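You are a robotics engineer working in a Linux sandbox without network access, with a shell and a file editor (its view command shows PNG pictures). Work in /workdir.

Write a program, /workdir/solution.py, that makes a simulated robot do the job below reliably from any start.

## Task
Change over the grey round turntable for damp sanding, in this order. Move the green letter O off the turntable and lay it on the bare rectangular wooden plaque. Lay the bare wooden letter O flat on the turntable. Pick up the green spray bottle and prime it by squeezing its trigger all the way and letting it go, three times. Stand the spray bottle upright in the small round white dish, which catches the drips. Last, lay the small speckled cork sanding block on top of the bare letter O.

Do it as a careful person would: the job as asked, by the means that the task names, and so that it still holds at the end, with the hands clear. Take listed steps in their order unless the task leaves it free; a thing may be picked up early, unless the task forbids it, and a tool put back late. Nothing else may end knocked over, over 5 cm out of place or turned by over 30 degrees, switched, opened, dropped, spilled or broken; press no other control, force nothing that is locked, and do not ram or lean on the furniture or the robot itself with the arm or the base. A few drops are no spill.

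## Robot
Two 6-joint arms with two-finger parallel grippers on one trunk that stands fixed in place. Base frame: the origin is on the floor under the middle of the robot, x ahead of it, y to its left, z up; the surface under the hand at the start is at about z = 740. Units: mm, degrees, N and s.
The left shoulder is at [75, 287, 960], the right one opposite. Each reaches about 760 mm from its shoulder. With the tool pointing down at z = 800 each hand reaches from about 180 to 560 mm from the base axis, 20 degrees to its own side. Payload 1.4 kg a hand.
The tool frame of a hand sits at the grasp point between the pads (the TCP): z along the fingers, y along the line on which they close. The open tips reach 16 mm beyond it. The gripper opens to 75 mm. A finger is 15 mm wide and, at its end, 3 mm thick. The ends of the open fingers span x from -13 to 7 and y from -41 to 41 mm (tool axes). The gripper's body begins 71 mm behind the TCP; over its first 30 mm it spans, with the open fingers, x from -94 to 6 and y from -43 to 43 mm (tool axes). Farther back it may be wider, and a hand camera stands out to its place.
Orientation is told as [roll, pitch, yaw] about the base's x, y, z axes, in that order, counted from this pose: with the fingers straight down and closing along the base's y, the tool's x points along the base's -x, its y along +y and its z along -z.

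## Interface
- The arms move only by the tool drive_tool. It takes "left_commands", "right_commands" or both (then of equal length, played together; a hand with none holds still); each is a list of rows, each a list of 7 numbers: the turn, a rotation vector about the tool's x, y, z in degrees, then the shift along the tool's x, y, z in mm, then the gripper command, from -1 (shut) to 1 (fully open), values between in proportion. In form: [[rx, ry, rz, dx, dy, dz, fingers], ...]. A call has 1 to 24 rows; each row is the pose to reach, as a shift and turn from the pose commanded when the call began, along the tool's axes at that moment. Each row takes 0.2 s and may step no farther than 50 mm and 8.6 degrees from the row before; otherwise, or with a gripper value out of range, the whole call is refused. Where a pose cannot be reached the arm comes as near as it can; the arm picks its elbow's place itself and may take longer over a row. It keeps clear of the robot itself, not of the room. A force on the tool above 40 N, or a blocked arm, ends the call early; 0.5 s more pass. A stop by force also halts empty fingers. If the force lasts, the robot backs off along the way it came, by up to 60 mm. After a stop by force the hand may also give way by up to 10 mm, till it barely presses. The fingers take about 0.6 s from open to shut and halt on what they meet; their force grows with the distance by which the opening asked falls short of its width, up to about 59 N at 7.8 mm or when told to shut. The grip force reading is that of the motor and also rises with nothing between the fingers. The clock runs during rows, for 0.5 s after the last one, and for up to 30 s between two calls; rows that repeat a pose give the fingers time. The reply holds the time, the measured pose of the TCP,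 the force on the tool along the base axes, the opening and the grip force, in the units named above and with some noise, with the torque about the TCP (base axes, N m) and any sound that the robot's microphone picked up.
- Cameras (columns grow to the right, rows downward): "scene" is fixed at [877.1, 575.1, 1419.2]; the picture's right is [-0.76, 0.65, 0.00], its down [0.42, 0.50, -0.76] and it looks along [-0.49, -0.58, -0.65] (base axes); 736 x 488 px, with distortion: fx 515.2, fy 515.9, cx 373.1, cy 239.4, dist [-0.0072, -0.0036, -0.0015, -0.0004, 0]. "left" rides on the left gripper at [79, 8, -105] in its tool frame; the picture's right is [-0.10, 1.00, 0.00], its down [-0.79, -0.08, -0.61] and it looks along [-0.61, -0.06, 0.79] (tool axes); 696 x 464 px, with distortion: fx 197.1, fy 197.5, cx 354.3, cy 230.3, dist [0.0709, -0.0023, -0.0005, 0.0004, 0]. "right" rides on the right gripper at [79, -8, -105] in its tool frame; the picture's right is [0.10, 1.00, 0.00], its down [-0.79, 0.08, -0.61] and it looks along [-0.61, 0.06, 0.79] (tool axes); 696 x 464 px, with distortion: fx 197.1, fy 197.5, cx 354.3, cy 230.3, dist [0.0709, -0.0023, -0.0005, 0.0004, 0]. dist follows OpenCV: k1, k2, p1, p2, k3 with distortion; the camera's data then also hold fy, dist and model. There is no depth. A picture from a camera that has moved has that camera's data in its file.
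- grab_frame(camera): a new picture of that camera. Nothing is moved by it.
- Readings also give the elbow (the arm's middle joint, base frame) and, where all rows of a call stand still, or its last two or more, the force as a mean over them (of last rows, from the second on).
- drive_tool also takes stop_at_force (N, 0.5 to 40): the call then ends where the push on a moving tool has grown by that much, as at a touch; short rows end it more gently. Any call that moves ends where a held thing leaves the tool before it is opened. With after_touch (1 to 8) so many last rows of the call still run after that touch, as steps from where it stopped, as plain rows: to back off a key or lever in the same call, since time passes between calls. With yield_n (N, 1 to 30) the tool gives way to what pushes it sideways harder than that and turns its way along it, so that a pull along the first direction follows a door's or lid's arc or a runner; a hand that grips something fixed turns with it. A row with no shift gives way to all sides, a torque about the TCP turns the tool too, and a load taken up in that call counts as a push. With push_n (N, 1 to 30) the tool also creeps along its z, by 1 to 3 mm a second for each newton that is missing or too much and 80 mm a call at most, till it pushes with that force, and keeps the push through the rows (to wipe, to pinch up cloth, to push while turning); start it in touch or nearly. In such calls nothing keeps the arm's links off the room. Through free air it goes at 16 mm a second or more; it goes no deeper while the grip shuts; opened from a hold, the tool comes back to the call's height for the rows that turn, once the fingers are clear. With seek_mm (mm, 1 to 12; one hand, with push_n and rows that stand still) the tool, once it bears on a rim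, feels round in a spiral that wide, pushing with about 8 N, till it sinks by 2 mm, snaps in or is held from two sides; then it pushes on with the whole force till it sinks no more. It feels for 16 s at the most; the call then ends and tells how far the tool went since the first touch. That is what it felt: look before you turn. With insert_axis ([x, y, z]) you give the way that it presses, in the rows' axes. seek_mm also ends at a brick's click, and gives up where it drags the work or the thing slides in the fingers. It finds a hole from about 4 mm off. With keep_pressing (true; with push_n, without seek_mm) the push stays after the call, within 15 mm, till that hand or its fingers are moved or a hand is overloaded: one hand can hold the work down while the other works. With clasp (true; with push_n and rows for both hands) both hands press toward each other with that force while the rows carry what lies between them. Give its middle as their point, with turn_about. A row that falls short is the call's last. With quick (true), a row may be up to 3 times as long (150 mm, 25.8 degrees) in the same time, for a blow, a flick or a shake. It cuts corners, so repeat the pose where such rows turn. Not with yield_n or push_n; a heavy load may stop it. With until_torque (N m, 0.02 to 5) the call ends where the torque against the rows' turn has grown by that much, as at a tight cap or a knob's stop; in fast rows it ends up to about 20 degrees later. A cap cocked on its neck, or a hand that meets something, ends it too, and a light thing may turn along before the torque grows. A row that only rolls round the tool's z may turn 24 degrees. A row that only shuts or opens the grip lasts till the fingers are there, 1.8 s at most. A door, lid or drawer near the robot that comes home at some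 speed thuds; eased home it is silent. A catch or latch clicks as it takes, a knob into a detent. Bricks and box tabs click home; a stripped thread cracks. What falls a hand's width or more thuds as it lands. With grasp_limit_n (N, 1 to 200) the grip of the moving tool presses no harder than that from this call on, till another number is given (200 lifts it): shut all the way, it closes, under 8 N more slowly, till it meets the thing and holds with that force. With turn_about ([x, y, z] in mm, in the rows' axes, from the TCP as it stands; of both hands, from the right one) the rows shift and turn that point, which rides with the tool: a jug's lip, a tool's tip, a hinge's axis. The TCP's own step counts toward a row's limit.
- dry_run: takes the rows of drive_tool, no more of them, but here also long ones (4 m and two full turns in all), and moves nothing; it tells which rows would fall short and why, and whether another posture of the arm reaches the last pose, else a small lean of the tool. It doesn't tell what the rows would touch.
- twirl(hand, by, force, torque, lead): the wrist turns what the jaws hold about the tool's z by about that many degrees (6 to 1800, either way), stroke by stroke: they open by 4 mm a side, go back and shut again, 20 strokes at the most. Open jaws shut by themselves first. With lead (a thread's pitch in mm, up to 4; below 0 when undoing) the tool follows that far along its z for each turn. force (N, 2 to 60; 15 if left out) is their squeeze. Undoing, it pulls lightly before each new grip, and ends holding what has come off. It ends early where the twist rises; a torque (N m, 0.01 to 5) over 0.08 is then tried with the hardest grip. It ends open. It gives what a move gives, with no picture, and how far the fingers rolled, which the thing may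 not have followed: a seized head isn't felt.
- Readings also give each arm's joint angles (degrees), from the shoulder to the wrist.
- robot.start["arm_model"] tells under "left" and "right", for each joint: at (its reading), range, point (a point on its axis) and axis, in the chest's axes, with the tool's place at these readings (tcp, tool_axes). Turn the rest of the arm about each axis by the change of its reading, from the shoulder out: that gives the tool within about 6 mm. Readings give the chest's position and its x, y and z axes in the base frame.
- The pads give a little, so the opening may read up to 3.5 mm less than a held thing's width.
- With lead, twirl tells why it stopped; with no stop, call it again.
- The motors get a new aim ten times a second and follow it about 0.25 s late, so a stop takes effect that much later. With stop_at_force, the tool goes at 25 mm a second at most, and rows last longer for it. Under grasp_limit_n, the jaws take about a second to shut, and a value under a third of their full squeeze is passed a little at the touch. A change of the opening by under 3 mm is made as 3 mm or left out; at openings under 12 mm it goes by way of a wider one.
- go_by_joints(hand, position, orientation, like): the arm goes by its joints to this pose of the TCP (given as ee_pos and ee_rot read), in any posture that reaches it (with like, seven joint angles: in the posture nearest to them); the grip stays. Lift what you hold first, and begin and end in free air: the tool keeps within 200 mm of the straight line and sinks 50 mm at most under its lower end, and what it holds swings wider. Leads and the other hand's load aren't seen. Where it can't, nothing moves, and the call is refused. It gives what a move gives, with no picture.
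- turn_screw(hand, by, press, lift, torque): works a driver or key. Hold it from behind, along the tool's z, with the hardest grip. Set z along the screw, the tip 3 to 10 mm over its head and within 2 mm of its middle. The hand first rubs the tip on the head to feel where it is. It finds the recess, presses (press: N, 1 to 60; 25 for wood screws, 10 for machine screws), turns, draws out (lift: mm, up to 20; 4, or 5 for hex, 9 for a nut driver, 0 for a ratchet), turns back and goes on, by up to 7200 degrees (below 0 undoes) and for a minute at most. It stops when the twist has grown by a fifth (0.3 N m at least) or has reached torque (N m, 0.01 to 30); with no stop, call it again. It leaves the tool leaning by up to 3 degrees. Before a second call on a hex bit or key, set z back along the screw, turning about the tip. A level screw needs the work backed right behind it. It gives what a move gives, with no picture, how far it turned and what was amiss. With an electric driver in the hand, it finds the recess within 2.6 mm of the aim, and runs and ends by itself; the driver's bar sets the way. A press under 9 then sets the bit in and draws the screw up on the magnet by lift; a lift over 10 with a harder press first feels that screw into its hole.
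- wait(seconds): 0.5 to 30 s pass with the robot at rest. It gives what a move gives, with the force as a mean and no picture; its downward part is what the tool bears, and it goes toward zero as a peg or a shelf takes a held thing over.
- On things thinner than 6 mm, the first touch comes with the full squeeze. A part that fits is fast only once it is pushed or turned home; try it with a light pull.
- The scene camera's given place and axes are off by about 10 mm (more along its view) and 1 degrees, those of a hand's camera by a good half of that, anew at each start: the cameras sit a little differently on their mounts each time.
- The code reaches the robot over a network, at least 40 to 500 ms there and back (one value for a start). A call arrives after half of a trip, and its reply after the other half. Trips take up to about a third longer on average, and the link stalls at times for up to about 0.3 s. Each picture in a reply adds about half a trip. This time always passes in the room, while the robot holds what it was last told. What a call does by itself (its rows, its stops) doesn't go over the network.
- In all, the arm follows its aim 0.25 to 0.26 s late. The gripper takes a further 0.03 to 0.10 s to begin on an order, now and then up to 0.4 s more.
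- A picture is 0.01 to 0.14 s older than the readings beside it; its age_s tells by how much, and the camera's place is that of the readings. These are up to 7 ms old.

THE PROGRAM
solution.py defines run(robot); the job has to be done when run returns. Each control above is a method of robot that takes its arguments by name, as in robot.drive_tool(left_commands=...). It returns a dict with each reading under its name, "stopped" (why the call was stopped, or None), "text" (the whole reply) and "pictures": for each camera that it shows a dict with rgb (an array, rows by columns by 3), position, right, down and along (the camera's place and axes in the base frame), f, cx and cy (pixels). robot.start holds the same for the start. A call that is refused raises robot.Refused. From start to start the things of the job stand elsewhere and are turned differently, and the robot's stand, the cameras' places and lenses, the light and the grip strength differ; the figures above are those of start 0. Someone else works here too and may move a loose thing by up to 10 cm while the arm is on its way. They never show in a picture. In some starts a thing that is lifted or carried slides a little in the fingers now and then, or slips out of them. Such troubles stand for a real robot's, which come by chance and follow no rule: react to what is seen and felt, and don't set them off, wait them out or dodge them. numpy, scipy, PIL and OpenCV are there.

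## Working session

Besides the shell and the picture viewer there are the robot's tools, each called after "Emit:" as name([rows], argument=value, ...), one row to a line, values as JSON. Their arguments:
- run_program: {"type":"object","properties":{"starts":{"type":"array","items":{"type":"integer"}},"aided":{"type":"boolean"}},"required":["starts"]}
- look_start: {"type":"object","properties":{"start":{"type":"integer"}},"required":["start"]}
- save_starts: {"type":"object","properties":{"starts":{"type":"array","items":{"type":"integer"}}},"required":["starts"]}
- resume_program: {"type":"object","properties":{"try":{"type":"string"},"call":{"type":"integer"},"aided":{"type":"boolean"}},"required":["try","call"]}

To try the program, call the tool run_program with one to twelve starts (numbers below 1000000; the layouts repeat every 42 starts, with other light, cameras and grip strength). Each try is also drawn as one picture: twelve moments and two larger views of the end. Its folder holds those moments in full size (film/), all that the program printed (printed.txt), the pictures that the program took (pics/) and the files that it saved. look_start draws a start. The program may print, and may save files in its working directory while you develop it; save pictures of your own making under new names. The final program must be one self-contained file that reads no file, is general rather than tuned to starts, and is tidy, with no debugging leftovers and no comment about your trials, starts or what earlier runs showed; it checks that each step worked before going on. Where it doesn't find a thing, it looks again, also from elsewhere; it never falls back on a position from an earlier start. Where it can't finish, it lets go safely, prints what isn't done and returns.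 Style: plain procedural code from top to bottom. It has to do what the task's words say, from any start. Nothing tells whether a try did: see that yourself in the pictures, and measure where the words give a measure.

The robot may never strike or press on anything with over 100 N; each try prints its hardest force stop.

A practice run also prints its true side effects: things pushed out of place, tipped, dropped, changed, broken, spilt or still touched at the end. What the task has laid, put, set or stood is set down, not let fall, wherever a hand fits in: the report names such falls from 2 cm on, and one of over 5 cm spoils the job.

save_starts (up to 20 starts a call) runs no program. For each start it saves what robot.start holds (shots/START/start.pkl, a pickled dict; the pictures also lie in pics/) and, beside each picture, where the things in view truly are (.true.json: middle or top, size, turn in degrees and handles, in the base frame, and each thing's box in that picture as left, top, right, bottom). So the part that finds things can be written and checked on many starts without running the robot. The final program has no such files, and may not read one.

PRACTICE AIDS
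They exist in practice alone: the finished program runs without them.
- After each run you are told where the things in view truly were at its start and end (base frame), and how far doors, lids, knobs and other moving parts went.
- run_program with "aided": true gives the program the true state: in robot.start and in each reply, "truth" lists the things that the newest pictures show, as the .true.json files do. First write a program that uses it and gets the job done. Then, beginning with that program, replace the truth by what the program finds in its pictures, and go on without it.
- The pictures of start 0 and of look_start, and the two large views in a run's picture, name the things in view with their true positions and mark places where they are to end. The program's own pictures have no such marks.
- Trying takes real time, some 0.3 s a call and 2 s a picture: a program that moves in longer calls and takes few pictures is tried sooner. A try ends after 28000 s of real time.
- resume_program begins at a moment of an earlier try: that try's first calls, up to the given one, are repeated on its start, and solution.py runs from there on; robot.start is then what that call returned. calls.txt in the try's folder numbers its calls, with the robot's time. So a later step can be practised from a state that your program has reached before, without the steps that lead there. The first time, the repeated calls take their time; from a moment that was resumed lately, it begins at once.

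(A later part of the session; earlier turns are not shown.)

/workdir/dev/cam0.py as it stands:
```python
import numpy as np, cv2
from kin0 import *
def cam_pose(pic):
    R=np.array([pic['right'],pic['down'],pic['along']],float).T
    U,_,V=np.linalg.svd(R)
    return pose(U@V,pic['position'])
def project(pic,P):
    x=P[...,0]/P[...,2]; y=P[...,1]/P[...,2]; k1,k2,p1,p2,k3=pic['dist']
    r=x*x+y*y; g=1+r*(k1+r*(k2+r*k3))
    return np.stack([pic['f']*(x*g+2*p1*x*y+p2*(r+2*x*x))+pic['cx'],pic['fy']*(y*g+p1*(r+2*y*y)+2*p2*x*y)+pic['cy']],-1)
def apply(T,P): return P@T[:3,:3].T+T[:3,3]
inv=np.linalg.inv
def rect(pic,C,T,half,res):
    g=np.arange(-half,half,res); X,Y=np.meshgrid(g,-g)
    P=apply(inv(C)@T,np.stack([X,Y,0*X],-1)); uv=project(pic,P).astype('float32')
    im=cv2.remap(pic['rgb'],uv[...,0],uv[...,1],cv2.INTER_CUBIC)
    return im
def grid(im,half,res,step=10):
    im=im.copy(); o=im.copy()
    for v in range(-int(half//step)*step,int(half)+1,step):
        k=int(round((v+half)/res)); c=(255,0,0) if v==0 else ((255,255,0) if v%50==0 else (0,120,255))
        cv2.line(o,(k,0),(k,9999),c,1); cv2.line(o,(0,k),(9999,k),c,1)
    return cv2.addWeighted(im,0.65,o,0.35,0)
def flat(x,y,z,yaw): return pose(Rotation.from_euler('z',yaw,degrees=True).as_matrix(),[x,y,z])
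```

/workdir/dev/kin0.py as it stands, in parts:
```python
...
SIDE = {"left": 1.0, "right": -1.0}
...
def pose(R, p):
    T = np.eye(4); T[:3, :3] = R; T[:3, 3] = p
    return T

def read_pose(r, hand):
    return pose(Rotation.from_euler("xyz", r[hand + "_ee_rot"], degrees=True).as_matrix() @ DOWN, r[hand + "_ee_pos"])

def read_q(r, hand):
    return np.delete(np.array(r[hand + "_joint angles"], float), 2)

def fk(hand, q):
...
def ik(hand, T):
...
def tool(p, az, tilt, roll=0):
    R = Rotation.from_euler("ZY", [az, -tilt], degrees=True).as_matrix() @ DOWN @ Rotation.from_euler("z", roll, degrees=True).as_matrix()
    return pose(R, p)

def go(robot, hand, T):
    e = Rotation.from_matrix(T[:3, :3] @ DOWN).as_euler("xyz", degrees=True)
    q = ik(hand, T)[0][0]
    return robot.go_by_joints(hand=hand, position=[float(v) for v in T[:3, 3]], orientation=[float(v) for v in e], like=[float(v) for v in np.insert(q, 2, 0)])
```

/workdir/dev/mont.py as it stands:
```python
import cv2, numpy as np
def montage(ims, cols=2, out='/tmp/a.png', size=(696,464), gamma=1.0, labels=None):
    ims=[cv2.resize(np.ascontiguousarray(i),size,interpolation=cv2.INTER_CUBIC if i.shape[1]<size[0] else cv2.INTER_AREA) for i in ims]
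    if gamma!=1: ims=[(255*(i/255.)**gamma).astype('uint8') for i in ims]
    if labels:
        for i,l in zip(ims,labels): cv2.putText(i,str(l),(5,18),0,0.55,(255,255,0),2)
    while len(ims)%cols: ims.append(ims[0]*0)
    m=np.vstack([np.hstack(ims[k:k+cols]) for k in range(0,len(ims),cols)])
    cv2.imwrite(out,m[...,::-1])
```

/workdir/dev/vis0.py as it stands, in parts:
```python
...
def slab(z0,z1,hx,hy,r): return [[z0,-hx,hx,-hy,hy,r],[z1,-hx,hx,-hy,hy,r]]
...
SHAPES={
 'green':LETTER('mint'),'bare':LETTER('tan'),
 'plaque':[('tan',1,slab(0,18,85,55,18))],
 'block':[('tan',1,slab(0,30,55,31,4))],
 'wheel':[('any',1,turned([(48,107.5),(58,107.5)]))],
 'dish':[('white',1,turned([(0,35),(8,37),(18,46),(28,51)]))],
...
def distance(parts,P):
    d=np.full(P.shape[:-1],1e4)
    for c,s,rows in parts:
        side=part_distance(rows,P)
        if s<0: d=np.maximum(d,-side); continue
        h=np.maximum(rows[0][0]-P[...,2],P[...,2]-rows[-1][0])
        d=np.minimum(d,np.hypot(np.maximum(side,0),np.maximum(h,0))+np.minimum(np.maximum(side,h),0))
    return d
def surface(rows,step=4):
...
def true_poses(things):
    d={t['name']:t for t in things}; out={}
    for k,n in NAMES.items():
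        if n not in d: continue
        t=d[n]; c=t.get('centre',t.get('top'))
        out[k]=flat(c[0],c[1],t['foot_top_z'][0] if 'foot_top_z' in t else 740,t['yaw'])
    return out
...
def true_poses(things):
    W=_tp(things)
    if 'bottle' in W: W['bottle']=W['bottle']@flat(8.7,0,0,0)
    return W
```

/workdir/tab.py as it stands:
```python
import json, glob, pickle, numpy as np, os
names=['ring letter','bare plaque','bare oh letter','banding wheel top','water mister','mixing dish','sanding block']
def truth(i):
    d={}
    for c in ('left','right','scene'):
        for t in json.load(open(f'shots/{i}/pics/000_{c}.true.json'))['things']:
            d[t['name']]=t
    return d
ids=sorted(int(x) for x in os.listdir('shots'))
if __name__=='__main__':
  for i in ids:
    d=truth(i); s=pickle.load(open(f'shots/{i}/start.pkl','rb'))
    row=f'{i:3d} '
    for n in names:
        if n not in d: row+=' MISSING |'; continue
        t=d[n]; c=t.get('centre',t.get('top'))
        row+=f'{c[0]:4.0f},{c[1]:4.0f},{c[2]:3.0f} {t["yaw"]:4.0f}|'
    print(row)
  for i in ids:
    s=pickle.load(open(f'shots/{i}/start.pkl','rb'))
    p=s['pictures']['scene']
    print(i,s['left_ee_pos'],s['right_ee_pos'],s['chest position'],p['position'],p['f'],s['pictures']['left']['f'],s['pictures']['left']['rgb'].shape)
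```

View /tmp/a.png

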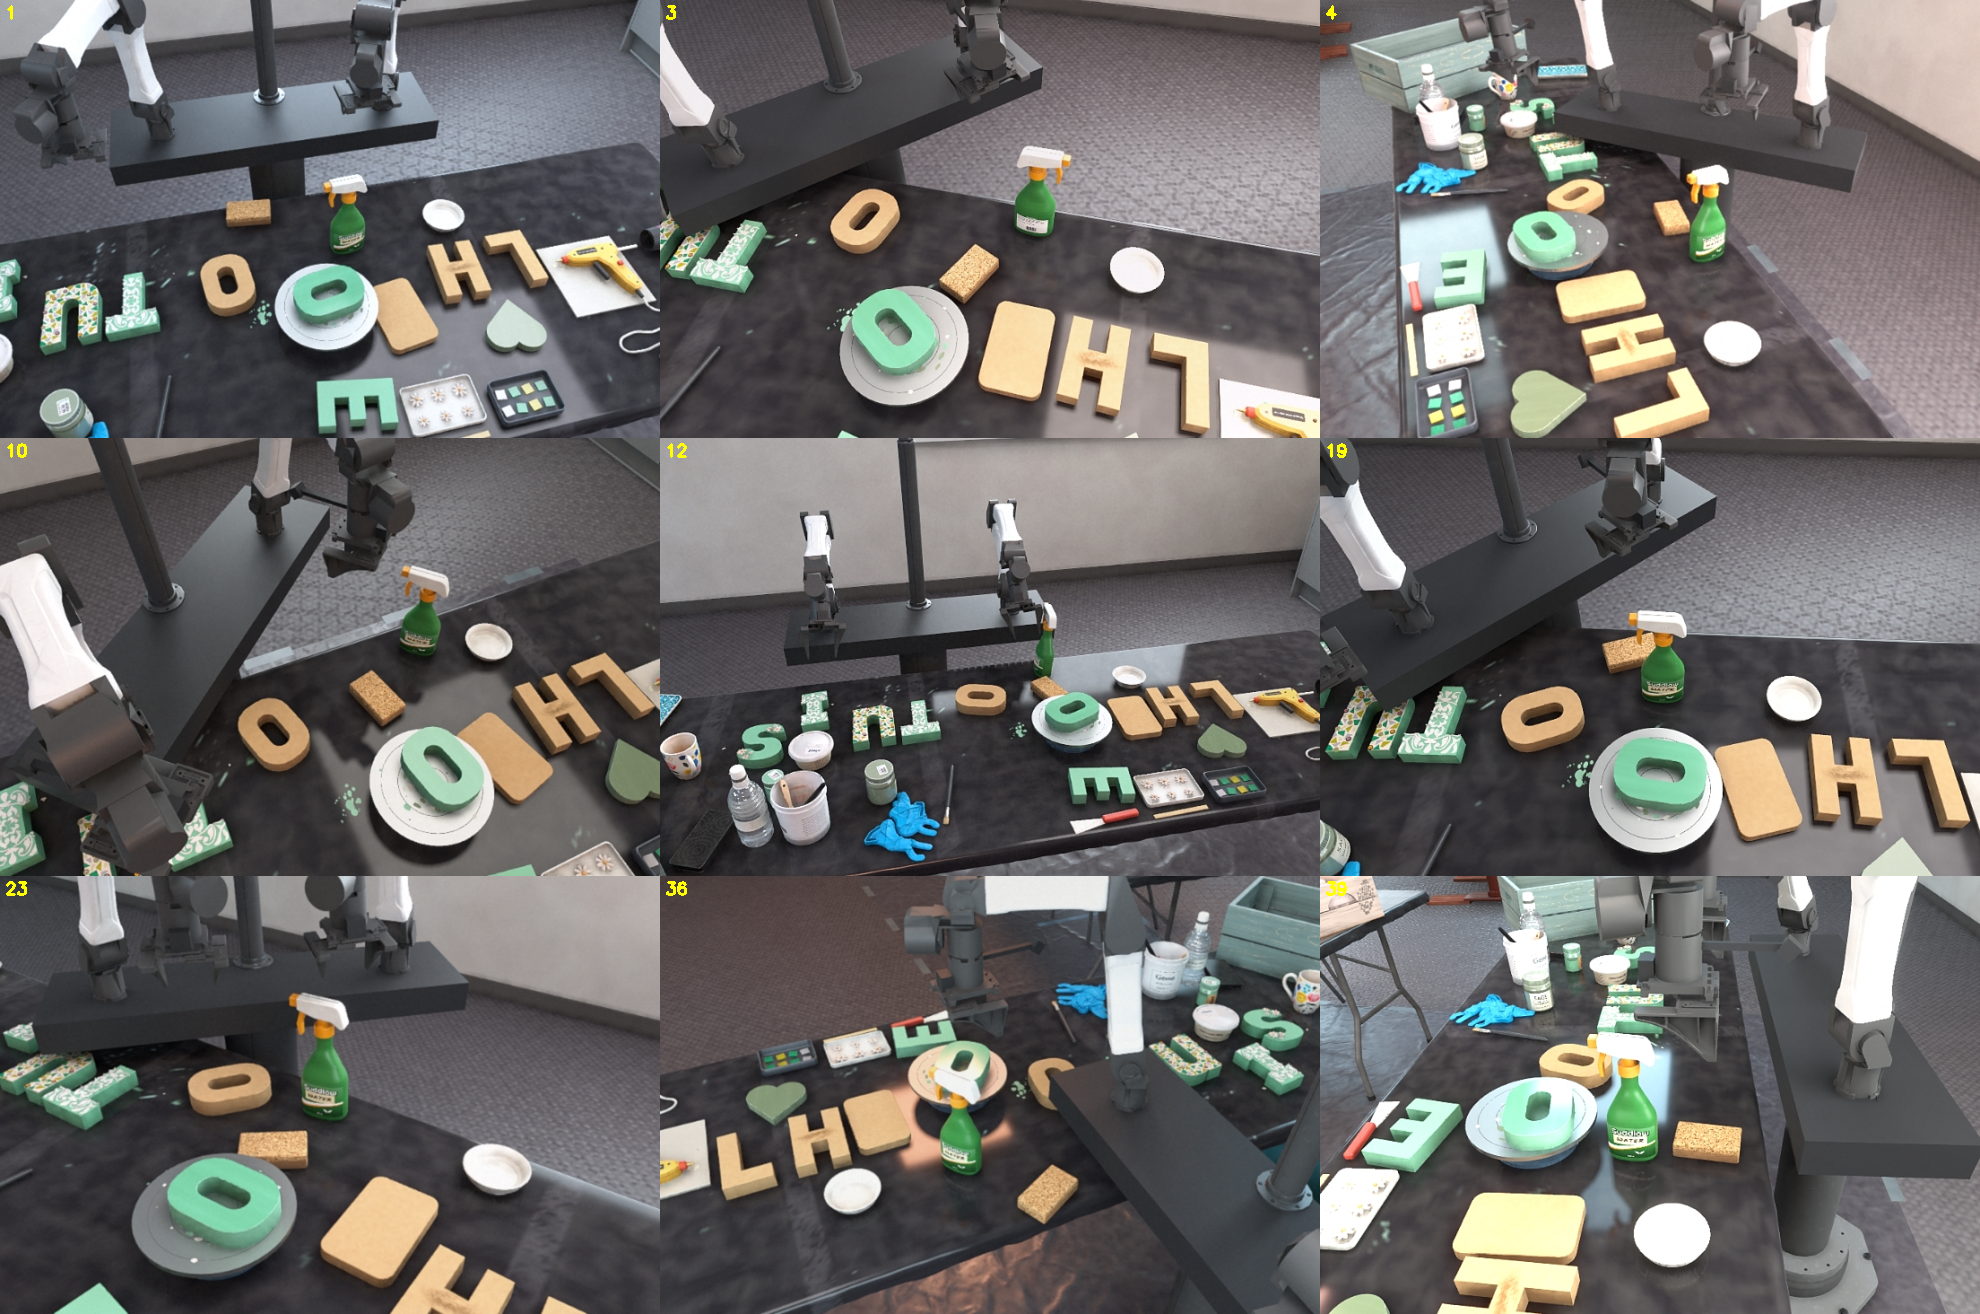

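```bash
cd /workdir; export OMP_NUM_THREADS=1; python - <<'E'
import sys; sys.path.insert(0,'dev'); sys.path.insert(0,'.')
from plan0 import *
from tab import *
np.set_printoptions(precision=1,suppress=True,linewidth=200)
print(pickle.load(open('dev/mounts.pkl','rb')))
print(list(truth(0)))
out=[]
for i in ids[:41]:
    d=truth(i); W=true_poses(d.values())
    h=[t for n,t in d.items() if 'aitch' in n]
    s=f'{i}: '
    if 'wheel' in W: s+='disc %.0f '%(distance(SHAPES['plaque'],apply(inv(W['plaque']),np.r_[W['wheel'][:2,3],750][None]))[0]-110)
    if h:
        t=h[0]; T=flat(*t['centre'][:2],740,t['yaw']); P=apply(T,surface(slab(5,10,t['size'][0]/2,t['size'][1]/2,1))[0].reshape(-1,3))
        s+='H %.0f '%distance(SHAPES['plaque'],apply(inv(W['plaque']),P)).min()
    s+='R %.0f L %.0f'%tuple(np.hypot(W['plaque'][0,3]-60,W['plaque'][1,3]-y) for y in (-300,300))
    out.append(s)
for k in range(0,len(out),4): print(' | '.join(out[k:k+4]))
E
cat runs/006_start0/printed.txt | head -20; tail -5 runs/006_start0/calls.txt; python - <<'E'
import pickle
s=pickle.load(open('/workdir/shots/0/start.pkl','rb'))
print(s['text'][:1500]); print(s.keys()); print({k:v for k,v in s['pictures']['left'].items() if k!='rgb'})
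E
```

```text
{(0, 'left'): (array([[  -0.1,   -0.8,   -0.6,   83.4],
       [   1. ,   -0.1,   -0.1,    6.5],
       [   0. ,   -0.6,    0.8, -112.6],
       [   0. ,    0. ,    0. ,    1. ]]), {'position': array([ 184. ,   37.8, 1124.4]), 'right': array([-0.3,  0.4, -0.9]), 'down': array([0.6, 0.7, 0.2]), 'along': array([ 0.7, -0.5, -0.5]), 'f': 197.1, 'cx': 354.3, 'cy': 230.3, 'fy': 197.5, 'dist': array([ 0.1, -0. , -0. ,  0. ,  0. ]), 'model': 'radial', 'age_s': 0.05, 'rgb': array([[[144, 147, 152],
        [144, 147, 152],
        [145, 147, 152],
        ...,
        [152, 151, 154],
        [152, 151, 154],
        [153, 151, 154]],

       [[143, 145, 150],
        [144, 146, 151],
        [144, 146, 152],
        ...,
        [153, 151, 154],
        [153, 151, 154],
        [153, 150, 154]],

       [[138, 140, 145],
        [141, 143, 148],
        [142, 144, 149],
        ...,
        [153, 150, 153],
        [152, 150, 153],
        [152, 149, 152]],

       ...,

       [[157, 158, 161],
        [158, 158, 161],
        [157, 158, 161],
        ...,
        [176, 178, 184],
        [175, 177, 183],
        [176, 178, 184]],

       [[157, 158, 161],
        [157, 158, 161],
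        [158, 158, 162],
        ...,
        [177, 179, 184],
        [176, 178, 184],
        [176, 178, 184]],

       [[158, 158, 162],
        [158, 158, 162],
        [158, 159, 162],
        ...,
        [177, 179, 185],
        [176, 178, 184],
        [176, 178, 184]]], shape=(464, 696, 3), dtype=uint8)}), (0, 'right'): (array([[   0.1,   -0.8,   -0.6,   73.9],
       [   1. ,    0.1,    0.1,  -12.1],
       [   0. ,   -0.6,    0.8, -106.7],
       [   0. ,    0. ,    0. ,    1. ]]), {'position': array([ 289.1, -319.6, 1176.2]), 'right': array([-0.8,  0.1, -0.5]), 'down': array([-0.2,  0.9,  0.4]), 'along': array([ 0.5,  0.4, -0.8]), 'f': 197.1, 'cx': 354.3, 'cy': 230.3, 'fy': 197.5, 'dist': array([ 0.1, -0. , -0. ,  0. ,  0. ]), 'model': 'radial', 'age_s': 0.034, 'rgb': array([[[122, 123, 126],
        [122, 123, 126],
        [124, 123, 127],
        ...,
        [119, 122, 127],
        [120, 122, 127],
        [120, 122, 127]],

       [[123, 123, 127],
        [123, 123, 127],
        [124, 123, 127],
        ...,
        [119, 121, 126],
        [119, 121, 126],
        [119, 121, 126]],

       [[123, 124, 127],
        [124, 124, 127],
        [124, 124, 127],
        ...,
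        [119, 122, 126],
        [119, 122, 126],
        [119, 121, 126]],

       ...,

       [[174, 177, 180],
        [175, 178, 181],
        [174, 177, 180],
        ...,
        [155, 156, 159],
        [154, 155, 158],
        [153, 155, 158]],

       [[175, 177, 181],
        [174, 176, 180],
        [172, 175, 178],
        ...,
        [155, 156, 160],
        [154, 155, 159],
        [153, 155, 158]],

       [[173, 176, 179],
        [172, 174, 178],
        [171, 174, 178],
        ...,
        [156, 157, 160],
        [155, 157, 160],
        [155, 155, 159]]], shape=(464, 696, 3), dtype=uint8)}), (1, 'left'): (array([[ -0.1,  -0.8,  -0.6,  79.8],
       [  1. ,  -0.1,  -0.1,  10.8],
       [ -0. ,  -0.6,   0.8, -99.9],
       [  0. ,   0. ,   0. ,   1. ]]), {'position': array([ 267.6,   49.4, 1208.5]), 'right': array([-0.7,  0.6, -0.4]), 'down': array([0.5, 0.8, 0.4]), 'along': array([ 0.5,  0.1, -0.8]), 'f': 197.1, 'cx': 354.3, 'cy': 230.3, 'fy': 197.5, 'dist': array([ 0.1, -0. , -0. ,  0. ,  0. ]), 'model': 'radial', 'age_s': 0.049, 'rgb': array([[[136, 145, 153],
        [136, 144, 153],
        [136, 144, 153],
        ...,
        [132, 133, 135],
        [132, 132, 135],
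        [131, 132, 134]],

       [[136, 144, 153],
        [136, 144, 153],
        [136, 144, 153],
        ...,
        [132, 133, 135],
        [132, 133, 135],
        [132, 133, 135]],

       [[135, 143, 151],
        [135, 144, 152],
        [136, 144, 153],
        ...,
        [132, 133, 135],
        [132, 134, 136],
        [133, 134, 136]],

       ...,

       [[155, 163, 169],
        [154, 162, 168],
        [154, 162, 168],
        ...,
        [155, 162, 166],
        [155, 163, 166],
        [155, 163, 167]],

       [[155, 163, 169],
        [154, 162, 168],
        [154, 162, 168],
        ...,
        [155, 162, 166],
        [155, 163, 167],
        [156, 163, 167]],

       [[155, 163, 169],
        [154, 162, 168],
        [154, 162, 168],
        ...,
        [154, 162, 166],
        [155, 162, 166],
        [156, 163, 167]]], shape=(464, 696, 3), dtype=uint8)}), (1, 'right'): (array([[   0.1,   -0.8,   -0.6,   83.2],
       [   1. ,    0.1,    0.1,   -3.1],
       [  -0. ,   -0.6,    0.8, -112.5],
       [   0. ,    0. ,    0. ,    1. ]]), {'position': array([ 258. , -193. , 1174.5]), 'right': array([0.6, 0.7, 0.4]), 'down': array([ 0.6, -0.7,  0.5]), 'along': array([ 0.6, -0. , -0.8]), 'f': 197.1, 'cx': 354.3, 'cy': 230.3, 'fy': 197.5, 'dist': array([ 0.1, -0. , -0. ,  0. ,  0. ]), 'model': 'radial', 'age_s': 0.026, 'rgb': array([[[112, 115, 116],
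        [112, 115, 116],
        [111, 115, 116],
        ...,
        [152, 153, 153],
        [157, 158, 158],
        [159, 160, 160]],

       [[112, 115, 117],
        [111, 114, 116],
        [111, 115, 116],
        ...,
        [156, 157, 157],
        [159, 159, 160],
        [157, 158, 158]],

       [[115, 117, 119],
        [112, 115, 117],
        [111, 115, 116],
        ...,
        [159, 160, 159],
        [157, 158, 158],
        [153, 153, 153]],

       ...,

       [[169, 181, 184],
        [171, 182, 185],
        [171, 182, 186],
        ...,
        [177, 179, 181],
        [177, 179, 180],
        [176, 178, 180]],

       [[172, 183, 186],
        [172, 183, 186],
        [173, 184, 187],
        ...,
        [177, 179, 181],
        [177, 179, 181],
        [177, 179, 181]],

       [[171, 182, 185],
        [170, 181, 184],
        [171, 183, 186],
        ...,
        [177, 179, 181],
        [177, 180, 181],
        [178, 180, 182]]], shape=(464, 696, 3), dtype=uint8)}), (8, 'left'): (array([[  -0.1,   -0.8,   -0.6,   82.2],
       [   1. ,   -0.1,   -0.1,    5.8],
       [   0. ,   -0.6,    0.8, -108.6],
       [   0. ,    0. ,    0. ,    1. ]]), {'position': array([ 219.3,   42.8, 1195.7]), 'right': array([-0.6,  0.6, -0.5]), 'down': array([0.3, 0.8, 0.5]), 'along': array([ 0.7,  0.2, -0.7]), 'f': 197.1, 'cx': 354.3, 'cy': 230.3, 'fy': 197.5, 'dist': array([ 0.1, -0. , -0. ,  0. ,  0. ]), 'model': 'radial', 'age_s': 0.029, 'rgb': array([[[117, 121, 127],
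        [117, 121, 127],
        [117, 121, 126],
        ...,
        [165, 161, 161],
        [161, 157, 157],
        [157, 153, 154]],

       [[116, 120, 126],
        [116, 120, 126],
        [116, 120, 126],
        ...,
        [164, 161, 161],
        [160, 156, 156],
        [156, 152, 152]],

       [[115, 120, 126],
        [114, 119, 125],
        [115, 120, 125],
        ...,
        [162, 158, 158],
        [160, 156, 156],
        [160, 156, 155]],

       ...,

       [[143, 144, 146],
        [143, 144, 146],
        [142, 143, 145],
        ...,
        [151, 154, 157],
        [153, 157, 159],
        [156, 160, 162]],

       [[143, 145, 147],
        [143, 144, 147],
        [142, 143, 145],
        ...,
        [151, 153, 156],
        [152, 155, 158],
        [154, 157, 160]],

       [[144, 146, 148],
        [143, 144, 146],
        [141, 142, 145],
        ...,
        [151, 154, 157],
        [151, 154, 157],
        [153, 155, 159]]], shape=(464, 696, 3), dtype=uint8)}), (8, 'right'): (array([[   0.1,   -0.8,   -0.6,   83.7],
       [   1. ,    0.1,    0.1,   -7.2],
       [  -0. ,   -0.6,    0.8, -104.6],
       [   0. ,    0. ,    0. ,    1. ]]), {'position': array([ 251.9,   64.5, 1188. ]), 'right': array([0.5, 0.8, 0.4]), 'down': array([ 0.7, -0.6,  0.3]), 'along': array([ 0.5,  0.1, -0.9]), 'f': 197.1, 'cx': 354.3, 'cy': 230.3, 'fy': 197.5, 'dist': array([ 0.1, -0. , -0. ,  0. ,  0. ]), 'model': 'radial', 'age_s': 0.025, 'rgb': array([[[125, 119, 115],
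        [127, 119, 115],
        [129, 120, 117],
        ...,
        [121, 119, 120],
        [122, 121, 121],
        [122, 121, 122]],

       [[126, 119, 115],
        [125, 118, 114],
        [126, 118, 115],
        ...,
        [121, 120, 121],
        [122, 122, 122],
        [123, 122, 122]],

       [[126, 120, 116],
        [126, 119, 115],
        [125, 118, 114],
        ...,
        [122, 121, 122],
        [123, 122, 123],
        [122, 122, 122]],

       ...,

       [[162, 165, 163],
        [161, 164, 162],
        [161, 163, 162],
        ...,
        [146, 146, 145],
        [146, 146, 145],
        [146, 145, 145]],

       [[160, 164, 162],
        [160, 163, 162],
        [160, 163, 162],
        ...,
        [146, 145, 144],
        [145, 145, 144],
        [146, 145, 144]],

       [[161, 164, 163],
        [160, 164, 162],
        [162, 165, 163],
        ...,
        [145, 145, 144],
        [145, 144, 144],
        [145, 144, 144]]], shape=(464, 696, 3), dtype=uint8)}), (11, 'left'): (array([[  -0.1,   -0.8,   -0.6,   76.4],
       [   1. ,   -0.1,   -0.1,    9. ],
       [  -0. ,   -0.6,    0.8, -106.4],
       [   0. ,    0. ,    0. ,    1. ]]), {'position': array([ 447.5,  314.9, 1178.1]), 'right': array([ 0.8, -0.5,  0.4]), 'down': array([-0.6, -0.7,  0.4]), 'along': array([ 0.1, -0.5, -0.8]), 'f': 197.1, 'cx': 354.3, 'cy': 230.3, 'fy': 197.5, 'dist': array([ 0.1, -0. , -0. ,  0. ,  0. ]), 'model': 'radial', 'age_s': 0.109, 'rgb': array([[[135, 135, 134],
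        [135, 135, 134],
        [134, 134, 132],
        ...,
        [140, 135, 132],
        [138, 134, 130],
        [141, 136, 132]],

       [[135, 135, 134],
        [135, 136, 134],
        [135, 135, 134],
        ...,
        [139, 134, 131],
        [143, 138, 135],
        [144, 139, 135]],

       [[136, 136, 135],
        [135, 136, 135],
        [136, 136, 135],
        ...,
        [145, 140, 137],
        [145, 140, 136],
        [143, 138, 135]],

       ...,

       [[126, 124, 123],
        [127, 125, 124],
        [128, 126, 125],
        ...,
        [150, 147, 145],
        [151, 148, 146],
        [150, 147, 145]],

       [[129, 127, 126],
        [129, 127, 126],
        [130, 128, 127],
        ...,
        [150, 147, 145],
        [149, 147, 144],
        [149, 146, 144]],

       [[131, 129, 127],
        [130, 129, 127],
        [130, 129, 127],
        ...,
        [149, 146, 144],
        [150, 146, 144],
        [149, 146, 144]]], shape=(464, 696, 3), dtype=uint8)}), (11, 'right'): (array([[   0.1,   -0.8,   -0.6,   78.5],
       [   1. ,    0.1,    0.1,   -6.3],
       [   0. ,   -0.6,    0.8, -106.5],
       [   0. ,    0. ,    0. ,    1. ]]), {'position': array([ 247.3, -263.7, 1177.2]), 'right': array([-0.7,  0.3, -0.7]), 'down': array([-0.2,  0.8,  0.6]), 'along': array([ 0.7,  0.5, -0.5]), 'f': 197.1, 'cx': 354.3, 'cy': 230.3, 'fy': 197.5, 'dist': array([ 0.1, -0. , -0. ,  0. ,  0. ]), 'model': 'radial', 'age_s': 0.11, 'rgb': array([[[124, 119, 117],
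        [124, 119, 117],
        [123, 119, 117],
        ...,
        [153, 151, 148],
        [152, 150, 148],
        [150, 148, 146]],

       [[124, 119, 117],
        [124, 119, 118],
        [124, 119, 117],
        ...,
        [151, 150, 147],
        [151, 149, 147],
        [150, 148, 145]],

       [[124, 119, 117],
        [124, 120, 118],
        [124, 119, 117],
        ...,
        [149, 147, 145],
        [149, 148, 145],
        [149, 148, 145]],

       ...,

       [[145, 144, 142],
        [145, 145, 142],
        [146, 145, 143],
        ...,
        [169, 167, 163],
        [168, 166, 162],
        [168, 166, 162]],

       [[146, 146, 144],
        [146, 146, 144],
        [146, 147, 145],
        ...,
        [169, 167, 163],
        [168, 166, 163],
        [168, 166, 162]],

       [[147, 148, 146],
        [147, 148, 146],
        [147, 149, 146],
        ...,
        [169, 167, 164],
        [168, 166, 163],
        [168, 166, 162]]], shape=(464, 696, 3), dtype=uint8)})}
['ring letter', 'bare plaque', 'bare oh letter', 'banding wheel top', 'water mister', 'small spray bottle trigger', 'mixing dish', 'sanding block', 'jar lid', 'stencilled tee letter', 'mosaic letter', 'sage paint jar', 'tub lid', 'grey paintbrush', 'filler tub', 'crumpled glove']
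0: disc -0 R 687 L 706 | 1: disc -13 H 55 R 769 L 624 | 2: disc -5 R 672 L 665 | 3: disc 24 R 708 L 702
4: R 732 L 715 | 5: disc 8 R 693 L 697 | 6: disc 1 H 48 R 706 L 595 | 7: disc -3 R 645 L 712
8: disc -14 H 56 R 733 L 583 | 9: disc -21 R 667 L 683 | 10: disc 6 R 708 L 736 | 11: disc -11 R 687 L 678
12: disc 35 R 995 L 564 | 13: disc 17 R 944 L 549 | 14: disc 13 R 725 L 689 | 15: disc -4 R 658 L 716
16: disc 34 R 708 L 564 | 17: disc -7 R 687 L 687 | 18: disc 29 R 707 L 688 | 19: disc 10 R 701 L 718
20: disc 9 R 698 L 701 | 21: disc 5 R 976 L 562 | 22: disc -5 R 679 L 668 | 23: disc 35 R 735 L 650
24: R 701 L 693 | 25: disc 15 R 722 L 598 | 26: disc 18 R 945 L 553 | 27: disc -15 R 646 L 688
29: disc 1 R 712 L 751 | 30: disc 35 R 726 L 726 | 31: disc 13 R 732 L 703 | 32: disc -17 H 65 R 989 L 605
33: disc 21 R 919 L 493 | 34: disc 2 R 715 L 751 | 35: disc -3 H 50 R 717 L 558 | 36: disc 35 H 14 R 520 L 971
37: disc -17 R 701 L 767 | 38: disc 5 R 669 L 745 | 39: disc 35 H 14 R 952 L 542 | 40: disc 15 H 30 R 967 L 579
41: disc 15 R 952 L 564
50 stopped in row 21 (right hand): the force on the tool changed by as much as was asked; the commanded pose now lies on the row's line, as far along as the tool got [622.0, -399.1, 755.5] [0.2, -50.6, -9.6] [2.6, -0.1, -0.4] [0.05, 0.12, 0.01]
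[621.9, -398.7, 755.3] [-1.0, 0.5, -0.4]
[617.7, -398.4, 803.6] [0.2, -49.0, -9.8]
60 stopped in row 18 (right hand): the force on the tool changed by as much as was asked; the commanded pose now lies on the row's line, as far along as the tool got [618.3, -399.1, 766.7] [0.1, -59.7, -10.0] [-1.3, 0.7, 0.4] [-0.02, -0.06, 0.02]
[618.3, -399.5, 766.7] [-2.3, 0.1, -0.4]
[618.0, -399.8, 819.6] [0.1, -59.1, -10.0]
75 stopped in row 13 (right hand): the force on the tool changed by as much as was asked; the commanded pose now lies on the row's line, as far along as the tool got [618.2, -399.4, 806.4] [-0.2, -74.9, -9.7] [-0.7, 0.7, 0.7] [-0.01, 0.07, -0.04]
[618.3, -399.5, 806.4] [-1.5, 1.4, 1.6]
[620.1, -400.4, 862.6] [-0.2, -74.8, -9.8]
solution.py:98: UserWarning: Gimbal lock detected. Setting third angle to zero since it is not possible to uniquely determine all angles.
  visit(robot, 'right', T, [], 'a')
90 stopped in row 10 (right hand): the force on the tool changed by as much as was asked; the commanded pose now lies on the row's line, as far along as the tool got [622.0, -399.9, 844.7] [-175.1, -88.7, 165.1] [0.6, 0.6, -1.4] [0.08, 0.41, -0.08]
[621.2, -400.1, 844.0] [3.3, -0.7, -2.5]
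[620.3, -400.3, 899.4] [-128.1, -90.0, 118.1]
148 149.7 s wait
149 153.3 s drive_tool
150 154.4 s wait
151 154.5 s grab_frame
152 155.7 s drive_tool
time_s: 0.0
left_ee_pos: [259.4, 86.2, 993.6]
left_ee_rot: [0.0, 0.3, -0.2]
left_contact_force: [0.0, 0.5, 0.7]
left_ft_torque: [-0.01, 0.02, 0.03]
left_width: 75.0
left_finger_force: 0.0
left_joint angles: [41.2, 11.6, 0.0, 88.7, 79.8, 89.8, 41.0]
left_elbow: [115.0, 252.0, 1219.0]
right_ee_pos: [250.3, -477.1, 990.8]
right_ee_rot: [-0.3, -0.1, -0.2]
right_contact_force: [0.3, -0.1, -0.4]
right_ft_torque: [-0.01, 0.0, -0.02]
right_width: 75.0
right_finger_force: 0.1
right_joint angles: [-37.0, 4.5, 0.0, 97.5, 77.8, 90.2, -36.8]
right_elbow: [91.9, -324.1, 1223.0]
chest position: [0.2, 0.0, 960.0]
chest axes: [[1.0, 0.0002, 0.0], [-0.0002, 1.0, 0.0], [0.0, 0.0, 1.0]]
dict_keys(['stopped', 'text', 'time_s', 'left_ee_pos', 'left_ee_rot', 'left_contact_force', 'left_ft_torque', 'left_width', 'left_finger_force', 'left_joint angles', 'left_elbow', 'right_ee_pos', 'right_ee_rot', 'right_contact_force', 'right_ft_torque', 'right_width', 'right_finger_force', 'right_joint angles', 'right_elbow', 'chest position', 'chest axes', 'pictures', 'arm_model'])
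{'position': array([ 180.3,   93.3, 1099.1]), 'right': array([ 1.020e-01,  9.948e-01, -1.000e-04]), 'down': array([ 0.7901, -0.0809,  0.6076]), 'along': array([ 0.6045, -0.062 , -0.7942]), 'f': 197.1, 'cx': 354.3, 'cy': 230.3, 'fy': 197.5, 'dist': array([ 0.0709, -0.0023, -0.0005,  0.0004,  0.    ]), 'model': 'radial', 'age_s': 0.024}
```

```bash
cd /workdir; cat > dev/explore3.py <<'E'

def rows_to(A, Bs, grip=1.0):
    out = []
    for B in Bs:
        D = np.linalg.inv(A) @ B
        out.append([*map(float, Rotation.from_matrix(D[:3, :3]).as_rotvec(degrees=True)), *map(float, D[:3, 3]), grip])
    return out
def err(A, B):
    return np.r_[A[:3, 3] - B[:3, 3], Rotation.from_matrix(A[:3, :3] @ B[:3, :3].T).as_rotvec(degrees=True)]
def run(robot):
    np.set_printoptions(precision=1, suppress=True, linewidth=200)
    first = abs(robot.start['left_ee_pos'][0] - 259.4) < 0.3
    T = tool([620, -300, 950], 0, 55); r = go(robot, 'right', T)
    if first: print(r['text'][:200])
    for m in (20, 10, 5, 2, 0, -5, -15, -30):
        U = T.copy()
        for k in range(5): U[0, 3] += ik('right', U)[1][0] - m if k else 100
        d = robot.dry_run(right_commands=rows_to(T, [U]))
        print('margin', m, round(U[0, 3]), d['text'][:230].replace('\n', ' '))
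    if not first: return
    for m in (60, 6, 2):
        U = tool([700, -300, 900], 0, 55)
        for k in range(6): U[0, 3] += (ik('right', U)[1][0] - m) if m < 20 else 0
        r = go(robot, 'right', U @ pose(np.eye(3), [0, 0, -60])); A = U @ pose(np.eye(3), [0, 0, -60])
        r = robot.drive_tool(right_commands=rows_to(A, [A @ pose(np.eye(3), [0, 0, s]) for s in (15, 30, 45, 60)])); A = U.copy()
        for k in range(8):
            M = read_pose(r, 'right'); print(m, k, err(M, U), read_q(r, 'right') - ik('right', A)[0][0], r['stopped'])
            B = pose(U[:3, :3] @ M[:3, :3].T @ A[:3, :3], A[:3, 3] + U[:3, 3] - M[:3, 3])
            r = robot.drive_tool(right_commands=rows_to(A, [B])); A = B
    B = pose(np.eye(3), [400, 0, 900]) @ pose(Rotation.from_euler('z', 135, degrees=True).as_matrix(), [0, 0, 0])
    go(robot, 'right', tool([300, -300, 1050], 45, 70))
    H = B @ tool([0, 0, 206], 180, 45); r = go(robot, 'left', H)
    r = robot.drive_tool(left_commands=[[0, 0, 0, 0, 0, 0, -0.3]])
    S = B @ tool([-15, 0, 150], -90, 90); A = S @ pose(np.eye(3), [0, 0, -90]); go(robot, 'right', A)
    d = robot.dry_run(right_commands=rows_to(A, [A @ pose(np.eye(3), [0, 0, s]) for s in range(10, 130, 10)])); print(d['text'][:900])
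    r = robot.drive_tool(right_commands=rows_to(A, [A @ pose(np.eye(3), [0, 0, s]) for s in range(10, 100, 10)])); print(r['text'][:300]); print(err(read_pose(r, 'right'), S))
    r = robot.drive_tool(right_commands=[[0, 0, 0, 0, 0, 0, 0.2]]); print(r['stopped'], r['right_width'])
    for c in ('left', 'right', 'scene'): robot.grab_frame(camera=c)
    r = robot.drive_tool(right_commands=[[0, 0, 0, -s, 0, 0, 0.2] for s in range(4, 40, 4)], stop_at_force=8); print(r['stopped'], err(read_pose(r, 'right'), S))
E
cat dev/kin0.py dev/explore3.py > solution.py; python - <<'E'
import sys; sys.path.insert(0,'/workdir/dev')
from cam0 import *
from scipy.optimize import least_squares
np.set_printoptions(precision=1,suppress=True,linewidth=200)
R=pickle.load(open('/workdir/dev/errdata.pkl','rb'))
tw=lambda x: pose(Rotation.from_rotvec(np.radians(x[3:6])).as_matrix(),x[:3])
for i in R:
  for hand in SIDE:
    D=[o for o in R[i] if o['hand']==hand and o['sc']>0.27]
    def res(x):
        out=[]
        for o in D:
            q=ik(hand,o['T'])[0][0]
            C=pose(np.eye(3),x[6:9])@fk(hand,q+x[:6])[0][0]@o['M']@tw(x[9:])
            E=inv(o['C']@tw(o['x']))@C; out+=[*E[:3,3],*(4*Rotation.from_matrix(E[:3,:3]).as_rotvec(degrees=True))]
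        return np.r_[out,x/np.r_[[3]*6,[30]*3,[8]*3,[1]*3]]
    s=least_squares(res,np.zeros(15),loss='soft_l1'); print(i,hand,len(D),s.x,round(np.median(np.abs(s.fun)),2))
E
```

```text
0 left 18 [  0.1   0.1  -0.3  -8.   -0.2   3.3 -31.    4.2  -0.7  -1.4   1.7 -10.1  -0.    0.1  -0.2] 0.72
0 right 20 [-0.2  0.3 -0.9  0.2 -0.5 -0.6 -4.   0.5 -1.6 -5.   4.9  1.5 -0.7 -0.4 -0.2] 0.34
1 left 18 [-0.4  0.5 -0.2 -0.5 -1.2  1.5 -5.   1.1 -1.8  2.2 -3.7  4.2 -0.7  0.6  0.1] 0.65
1 right 20 [ 0.3  0.2 -0.6 -0.6  1.4 -0.7 -7.1  2.1 -1.1  4.9  1.6 -7.9 -0.3  0.2 -0.2] 0.53
8 left 20 [-0.2 -0.2  1.2  0.2 -0.5 -1.1  5.7 -1.1  1.4 -1.8 -0.3 -3.9 -0.5 -0.3  0. ] 0.49
8 right 17 [ 0.4  0.1  0.3  3.3  0.3  1.2 14.  -2.7 -1.5  1.4 -3.9 -1.7 -0.   0.2  0.2] 0.45
11 left 20 [ 0.4 -0.   0.4  1.2  1.1 -0.6  4.8 -0.4 -1.1  1.4  3.1 -0.1 -0.4  0.1  0.1] 0.54
11 right 18 [-0.2  0.4 -0.   1.5 -0.5 -2.7  4.6  1.3 -0.6  0.8  1.5 -0.9 -0.3  0.1 -0.2] 0.48
```

Emit:
run_program(starts=[0,11], aided=true)

```text
start 0: the program ran to its end; ended at 39 s after 50 calls; force stops 0; side effects: none; picture: runs/007_start0/film.png
truly, at the start (base frame, mm): ring letter middle [608.0, -172.0, 813.0], turned 1.0 degrees; bare plaque middle [688.0, -22.0, 749.0], turned -38.0 degrees; bare oh letter middle [337.0, -218.0, 755.0], turned 6.0 degrees; banding wheel top top [601.0, -163.0, 798.0], turned -135.0 degrees; water mister middle [524.0, 80.0, 852.0], turned 149.0 degrees; small spray bottle trigger middle [550.0, 64.0, 920.0], turned to -0.0 degrees (shut 0.0, open 20.0); mixing dish middle [591.0, 282.0, 754.0], turned -137.0 degrees; sanding block middle [311.0, -3.0, 755.0], turned 140.0 degrees; jar lid middle [319.0, -624.0, 819.0], turned 160.0 degrees; stencilled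 tee letter middle [222.0, -365.0, 755.0], turned -135.0 degrees; mosaic letter middle [135.0, -457.0, 755.0], turned -135.0 degrees; sage paint jar middle [319.0, -624.0, 782.0], turned 160.0 degrees; tub lid middle [81.0, -632.0, 789.0], turned 171.0 degrees; grey paintbrush middle [457.0, -532.0, 746.0], turned -57.0 degrees; filler tub middle [81.0, -632.0, 765.0], turned 171.0 degrees; crumpled glove middle [423.0, -648.0, 746.0]
truly, at the end (base frame, mm): ring letter middle [608.0, -172.0, 813.0], turned 1.0 degrees; bare plaque middle [688.0, -22.0, 749.0], turned -38.0 degrees; bare oh letter middle [337.0, -218.0, 755.0], turned 6.0 degrees; banding wheel top top [601.0, -163.0, 798.0], turned -135.0 degrees; water mister middle [524.0, 80.0, 852.0], turned 149.0 degrees; small spray bottle trigger middle [550.0, 64.0, 920.0], turned to -0.0 degrees (shut 0.0, open 20.0); mixing dish middle [591.0, 282.0, 754.0], turned -137.0 degrees; sanding block middle [311.0, -3.0, 755.0], turned 140.0 degrees; banding wheel head middle [601.0, -163.0, 792.0], turned to 0.0 degrees (shut 0.0, open 360.0); banding wheel middle [601.0, -163.0, 762.0], turned -135.0 degrees
truly, parts that move: small spray bottle trigger turns from 0 (shut) to 20 (open) degrees: -0 at the start, -0 to -0 on the way, -0 at the end; banding wheel head turns from 0 (shut) to 360 (open) degrees: 0 at the start, 0 to 0 on the way, 0 at the end
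 0.8 -0.9  0.3 -0.2] None
60 1 [ 1.   0.   0.3 -0.1  0.1  0.1] [ 0.1 -0.6  0.3 -0.5  0.1 -0.4] None
60 2 [ 0.9 -0.2  0.6 -0.1 -0.   0.1] [ 0.1 -0.2 -0.4  0.   0.  -0.5] None
60 3 [ 0.6  0.  -0.1  0.3  0.1 -0.1] [ 0.1 -0.  -0.8  0.3 -0.  -0.1] None
60 4 [ 0.6  0.2 -0.1  0.2  0.1 -0.1] [ 0.1  0.2 -1.3  0.6 -0.2  0. ] None
60 5 [-2.7 -0.2 -7.5  0.1  0.7 -0. ] [ 0.   0.3 -0.3  0.2 -0.1  0.1] None
60 6 [-1.8  0.4 -4.7  0.   0.5 -0.1] [ 0.   0.5  0.2  0.  -0.2  0.1] None
60 7 [-0.5  0.4 -2.4  0.1  0.3  0.1] [ 0.2  0.6  0.2  0.1 -0.1  0.2] None
6 0 [ 0.3  1.   5.   0.1 -0.3 -0. ] [ 0.  -0.4 -0.2  0.3 -0.1  0.1] None
6 1 [ 1.2 -0.5  5.8  0.1 -0.8  0.1] [-0.  -0.8 -0.1 -0.2 -0.   0.1] None
6 2 [-0.7  0.5 -4.2  0.1  0.5 -0. ] [ 0.  -0.6  0.2 -0.1 -0.1  0.1] None
6 3 [-0.1  0.1  0.3 -0.   0.2  0.1] [ 0.   0.1 -1.4  1.  -0.1  0.1] None
6 4 [ 0.4  0.7 -2.4 -0.1  0.1  0. ] [ 0.1  0.3 -1.3  0.7 -0.2  0. ] None
6 5 [ 0.2  0.5 -2.7 -0.1  0.1  0.1] [ 0.1  0.6 -1.6  0.8 -0.1  0. ] None
6 6 [-0.9 -0.2 -7.   0.   0.6 -0.2] [ 0.2  0.8 -0.6  0.1 -0.1  0.1] None
6 7 [-1.7 -1.  -7.1  0.   0.6 -0.1] [ 0.1  0.9  0.4 -0.3  0.   0.1] None
2 0 [-0.1 -0.1  8.1  0.1 -0.7 -0. ] [ 0.  -1.5  1.5 -0.8  0.   0. ] None
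2 1 [-0.2  0.1 -4.   0.1  0.4 -0. ] [-0.  -1.2  1.5 -0.6 -0.   0.1] None
2 2 [ 0.1 -0.5 -3.5  0.1  0.4 -0. ] [-0.   0.2 -0.5  0.4 -0.1  0.2] None
2 3 [-0.9  0.1 -7.8  0.   0.6  0. ] [-0.1  0.9 -0.5  0.5 -0.   0.1] None
2 4 [ 0.5 -1.   5.2 -0.  -0.2 -0.1] [-0.2  1.4 -2.6  1.7 -0.1  0.1] None
2 5 [ 0.2  1.  -3.   0.   0.1  0. ] [-0.   1.  -1.2  0.8  0.   0.1] None
2 6 [-0.4  0.3 -3.   0.   0.2  0. ] [-0.   1.1 -1.   0.7  0.1  0.2] None
2 7 [-0.1 -0.1 -3.1  0.   0.1  0. ] [-0.   1.  -0.1  0.   0.   0.2] None
every row is in reach
time_s: 35.9
left_ee_pos: [399.6, -1.0, 1105.3]
left_ee_rot: [-0.3, -45.3, -44.9]
left_contact_force: [-1.1, 0.1, -1.3]
left_ft_torque: [-0.04, 0.02, 0.04]
left_width: 26.3
left_finger_force: 0.1
left_joint angles: [40.7, 12.7, 0.0, 70.5, 51.6, 86.8, -3.0]
left_elbow: [119.0, 249.0, 1217.9]
right_ee
[-2.5 -2.5 -2.9 -0.6  0.3  0.2]
None 45.1
stopped in row 8 (right hand): the force on the tool changed by as much as was asked (hand on the other arm); the commanded pose now lies on the row's line, as far along as the tool got [-2.7 -3.3 -2.8 -3.1  3.6  0.2]

start 11: the program ran to its end; ended at 3 s after 9 calls; force stops 0; side effects: none; picture: runs/007_start11/film.png
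truly, at the start (base frame, mm): ring letter middle [574.0, -153.0, 813.0], turned 46.0 degrees; bare plaque middle [673.0, 10.0, 749.0], turned 115.0 degrees; bare oh letter middle [383.0, -136.0, 755.0], turned -147.0 degrees; banding wheel top top [601.0, -163.0, 798.0], turned -135.0 degrees; water mister middle [429.0, 80.0, 852.0], turned 77.0 degrees; small spray bottle trigger middle [422.0, 50.0, 920.0], turned to -0.0 degrees (shut 0.0, open 20.0); mixing dish middle [721.0, 262.0, 754.0], turned 127.0 degrees; sanding block middle [304.0, 13.0, 755.0], turned -91.0 degrees; stencilled tee letter middle [222.0, -365.0, 755.0], turned -135.0 degrees; banding wheel head middle [601.0, -163.0, 792.0], turned to -0.0 degrees (shut 0.0, open 360.0); banding wheel middle [601.0, -163.0, 762.0], turned -135.0 degrees; mosaic letter middle [135.0, -457.0, 755.0], turned -135.0 degrees
truly, at the end (base frame, mm): ring letter middle [574.0, -153.0, 813.0], turned 46.0 degrees; bare plaque middle [673.0, 10.0, 749.0], turned 115.0 degrees; bare oh letter middle [383.0, -136.0, 755.0], turned -147.0 degrees; banding wheel top top [601.0, -163.0, 798.0], turned -135.0 degrees; water mister middle [429.0, 80.0, 852.0], turned 77.0 degrees; small spray bottle trigger middle [422.0, 50.0, 920.0], turned to -0.0 degrees (shut 0.0, open 20.0); mixing dish middle [721.0, 262.0, 754.0], turned 127.0 degrees; sanding block middle [304.0, 13.0, 755.0], turned -91.0 degrees; banding wheel head middle [601.0, -163.0, 792.0], turned to -0.0 degrees (shut 0.0, open 360.0); plain mint letter middle [760.0, -308.0, 755.0], turned -55.0 degrees; plastic spatula middle [815.0, -394.0, 747.0], turned -131.0 degrees; clay daisy middle [854.0, -232.0, 747.0], turned -85.0 degrees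; clay daisy middle [885.0, -263.0, 746.0], turned -10.0 degrees; grey paintbrush middle [457.0, -532.0, 746.0], turned -57.0 degrees; clay daisy middle [886.0, -200.0, 747.0], turned -110.0 degrees; daisy tray middle [902.0, -216.0, 747.0], turned -135.0 degrees
truly, parts that move: small spray bottle trigger turns from 0 (shut) to 20 (open) degrees: -0 at the start, -0 to -0 on the way, -0 at the end; banding wheel head turns from 0 (shut) to 360 (open) degrees: -0 at the start, -0 to -0 on the way, -0 at the end
margin 20 720 every row is in reach
margin 10 731 every row is in reach
margin 5 736 every row is in reach
margin 2 739 every row is in reach
margin 0 741 every row is in reach
margin -5 746 right hand would fall short: row 1 (row 1: the arm is stretched; short by 5.0 mm and 0.0 degrees; no clear posture reaches the last pose from here; it does with the tool turned by [0.0, -15.0, 0.0] degrees about the base axes)
margin -15 757 right hand would fall short: row 1 (row 1: the arm is stretched; short by 16.0 mm and 0.0 degrees; no clear posture reaches the last pose from here; it does with the tool turned by [0.0, -30.0, 0.0] degrees about the base axes)
margin -30 773 right hand would fall short: row 1 (row 1: the arm is stretched; short by 33.0 mm and 0.0 degrees; no clear posture reaches the last pose from here; it does with the tool turned by [0.0, -30.0, 0.0] degrees about the base axes)
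```

```bash
cd /workdir; head -24 runs/007_start0/printed.txt | cut -c1-220; ls runs/007_start0/pics; python - <<'E'
import sys,glob; sys.path.insert(0,'dev')
from mont import *
montage([cv2.imread(f)[...,::-1] for f in sorted(glob.glob('runs/007_start0/pics/*.png'))[-3:]]+[cv2.imread(sorted(glob.glob('runs/007_start0/film/*'))[-1])[...,::-1]],2)
E
```

```text
time_s: 1.2
left_ee_pos: [259.7, 86.5, 993.6]
left_ee_rot: [0.0, 0.3, -0.1]
left_contact_force: [0.7, -0.7, -0.1]
left_ft_torque: [0.0, -0.03, -0.02]
left_width: 75.0
left_finger_force: 0.0
left_joint
margin 20 720 every row is in reach
margin 10 731 every row is in reach
margin 5 736 every row is in reach
margin 2 739 every row is in reach
margin 0 741 every row is in reach
margin -5 746 right hand would fall short: row 1 (row 1: the arm is stretched; short by 5.0 mm and 0.0 degrees; no clear posture reaches the last pose from here; it does with the tool turned by [0.0, -15.0, 0.0] degrees 
margin -15 757 right hand would fall short: row 1 (row 1: the arm is stretched; short by 15.0 mm and 0.0 degrees; no clear posture reaches the last pose from here; it does with the tool turned by [0.0, -30.0, 0.0] degree
margin -30 773 right hand would fall short: row 1 (row 1: the arm is stretched; short by 31.0 mm and 0.0 degrees; no clear posture reaches the last pose from here; it does with the tool turned by [0.0, -30.0, 0.0] degree
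60 0 [ 0.   0.9  5.  -0.3 -0.8  0.1] [ 0.2 -0.8  0.8 -0.9  0.3 -0.2] None
60 1 [ 1.   0.   0.3 -0.1  0.1  0.1] [ 0.1 -0.6  0.3 -0.5  0.1 -0.4] None
60 2 [ 0.9 -0.2  0.6 -0.1 -0.   0.1] [ 0.1 -0.2 -0.4  0.   0.  -0.5] None
60 3 [ 0.6  0.  -0.1  0.3  0.1 -0.1] [ 0.1 -0.  -0.8  0.3 -0.  -0.1] None
60 4 [ 0.6  0.2 -0.1  0.2  0.1 -0.1] [ 0.1  0.2 -1.3  0.6 -0.2  0. ] None
60 5 [-2.7 -0.2 -7.5  0.1  0.7 -0. ] [ 0.   0.3 -0.3  0.2 -0.1  0.1] None
60 6 [-1.8  0.4 -4.7  0.   0.5 -0.1] [ 0.   0.5  0.2  0.  -0.2  0.1] None
60 7 [-0.5  0.4 -2.4  0.1  0.3  0.1] [ 0.2  0.6  0.2  0.1 -0.1  0.2] None
000_left.json
000_left.png
000_right.json
000_right.png
000_scene.json
000_scene.png
053_left.json
053_left.png
054_right.json
054_right.png
055_scene.json
055_scene.png
```

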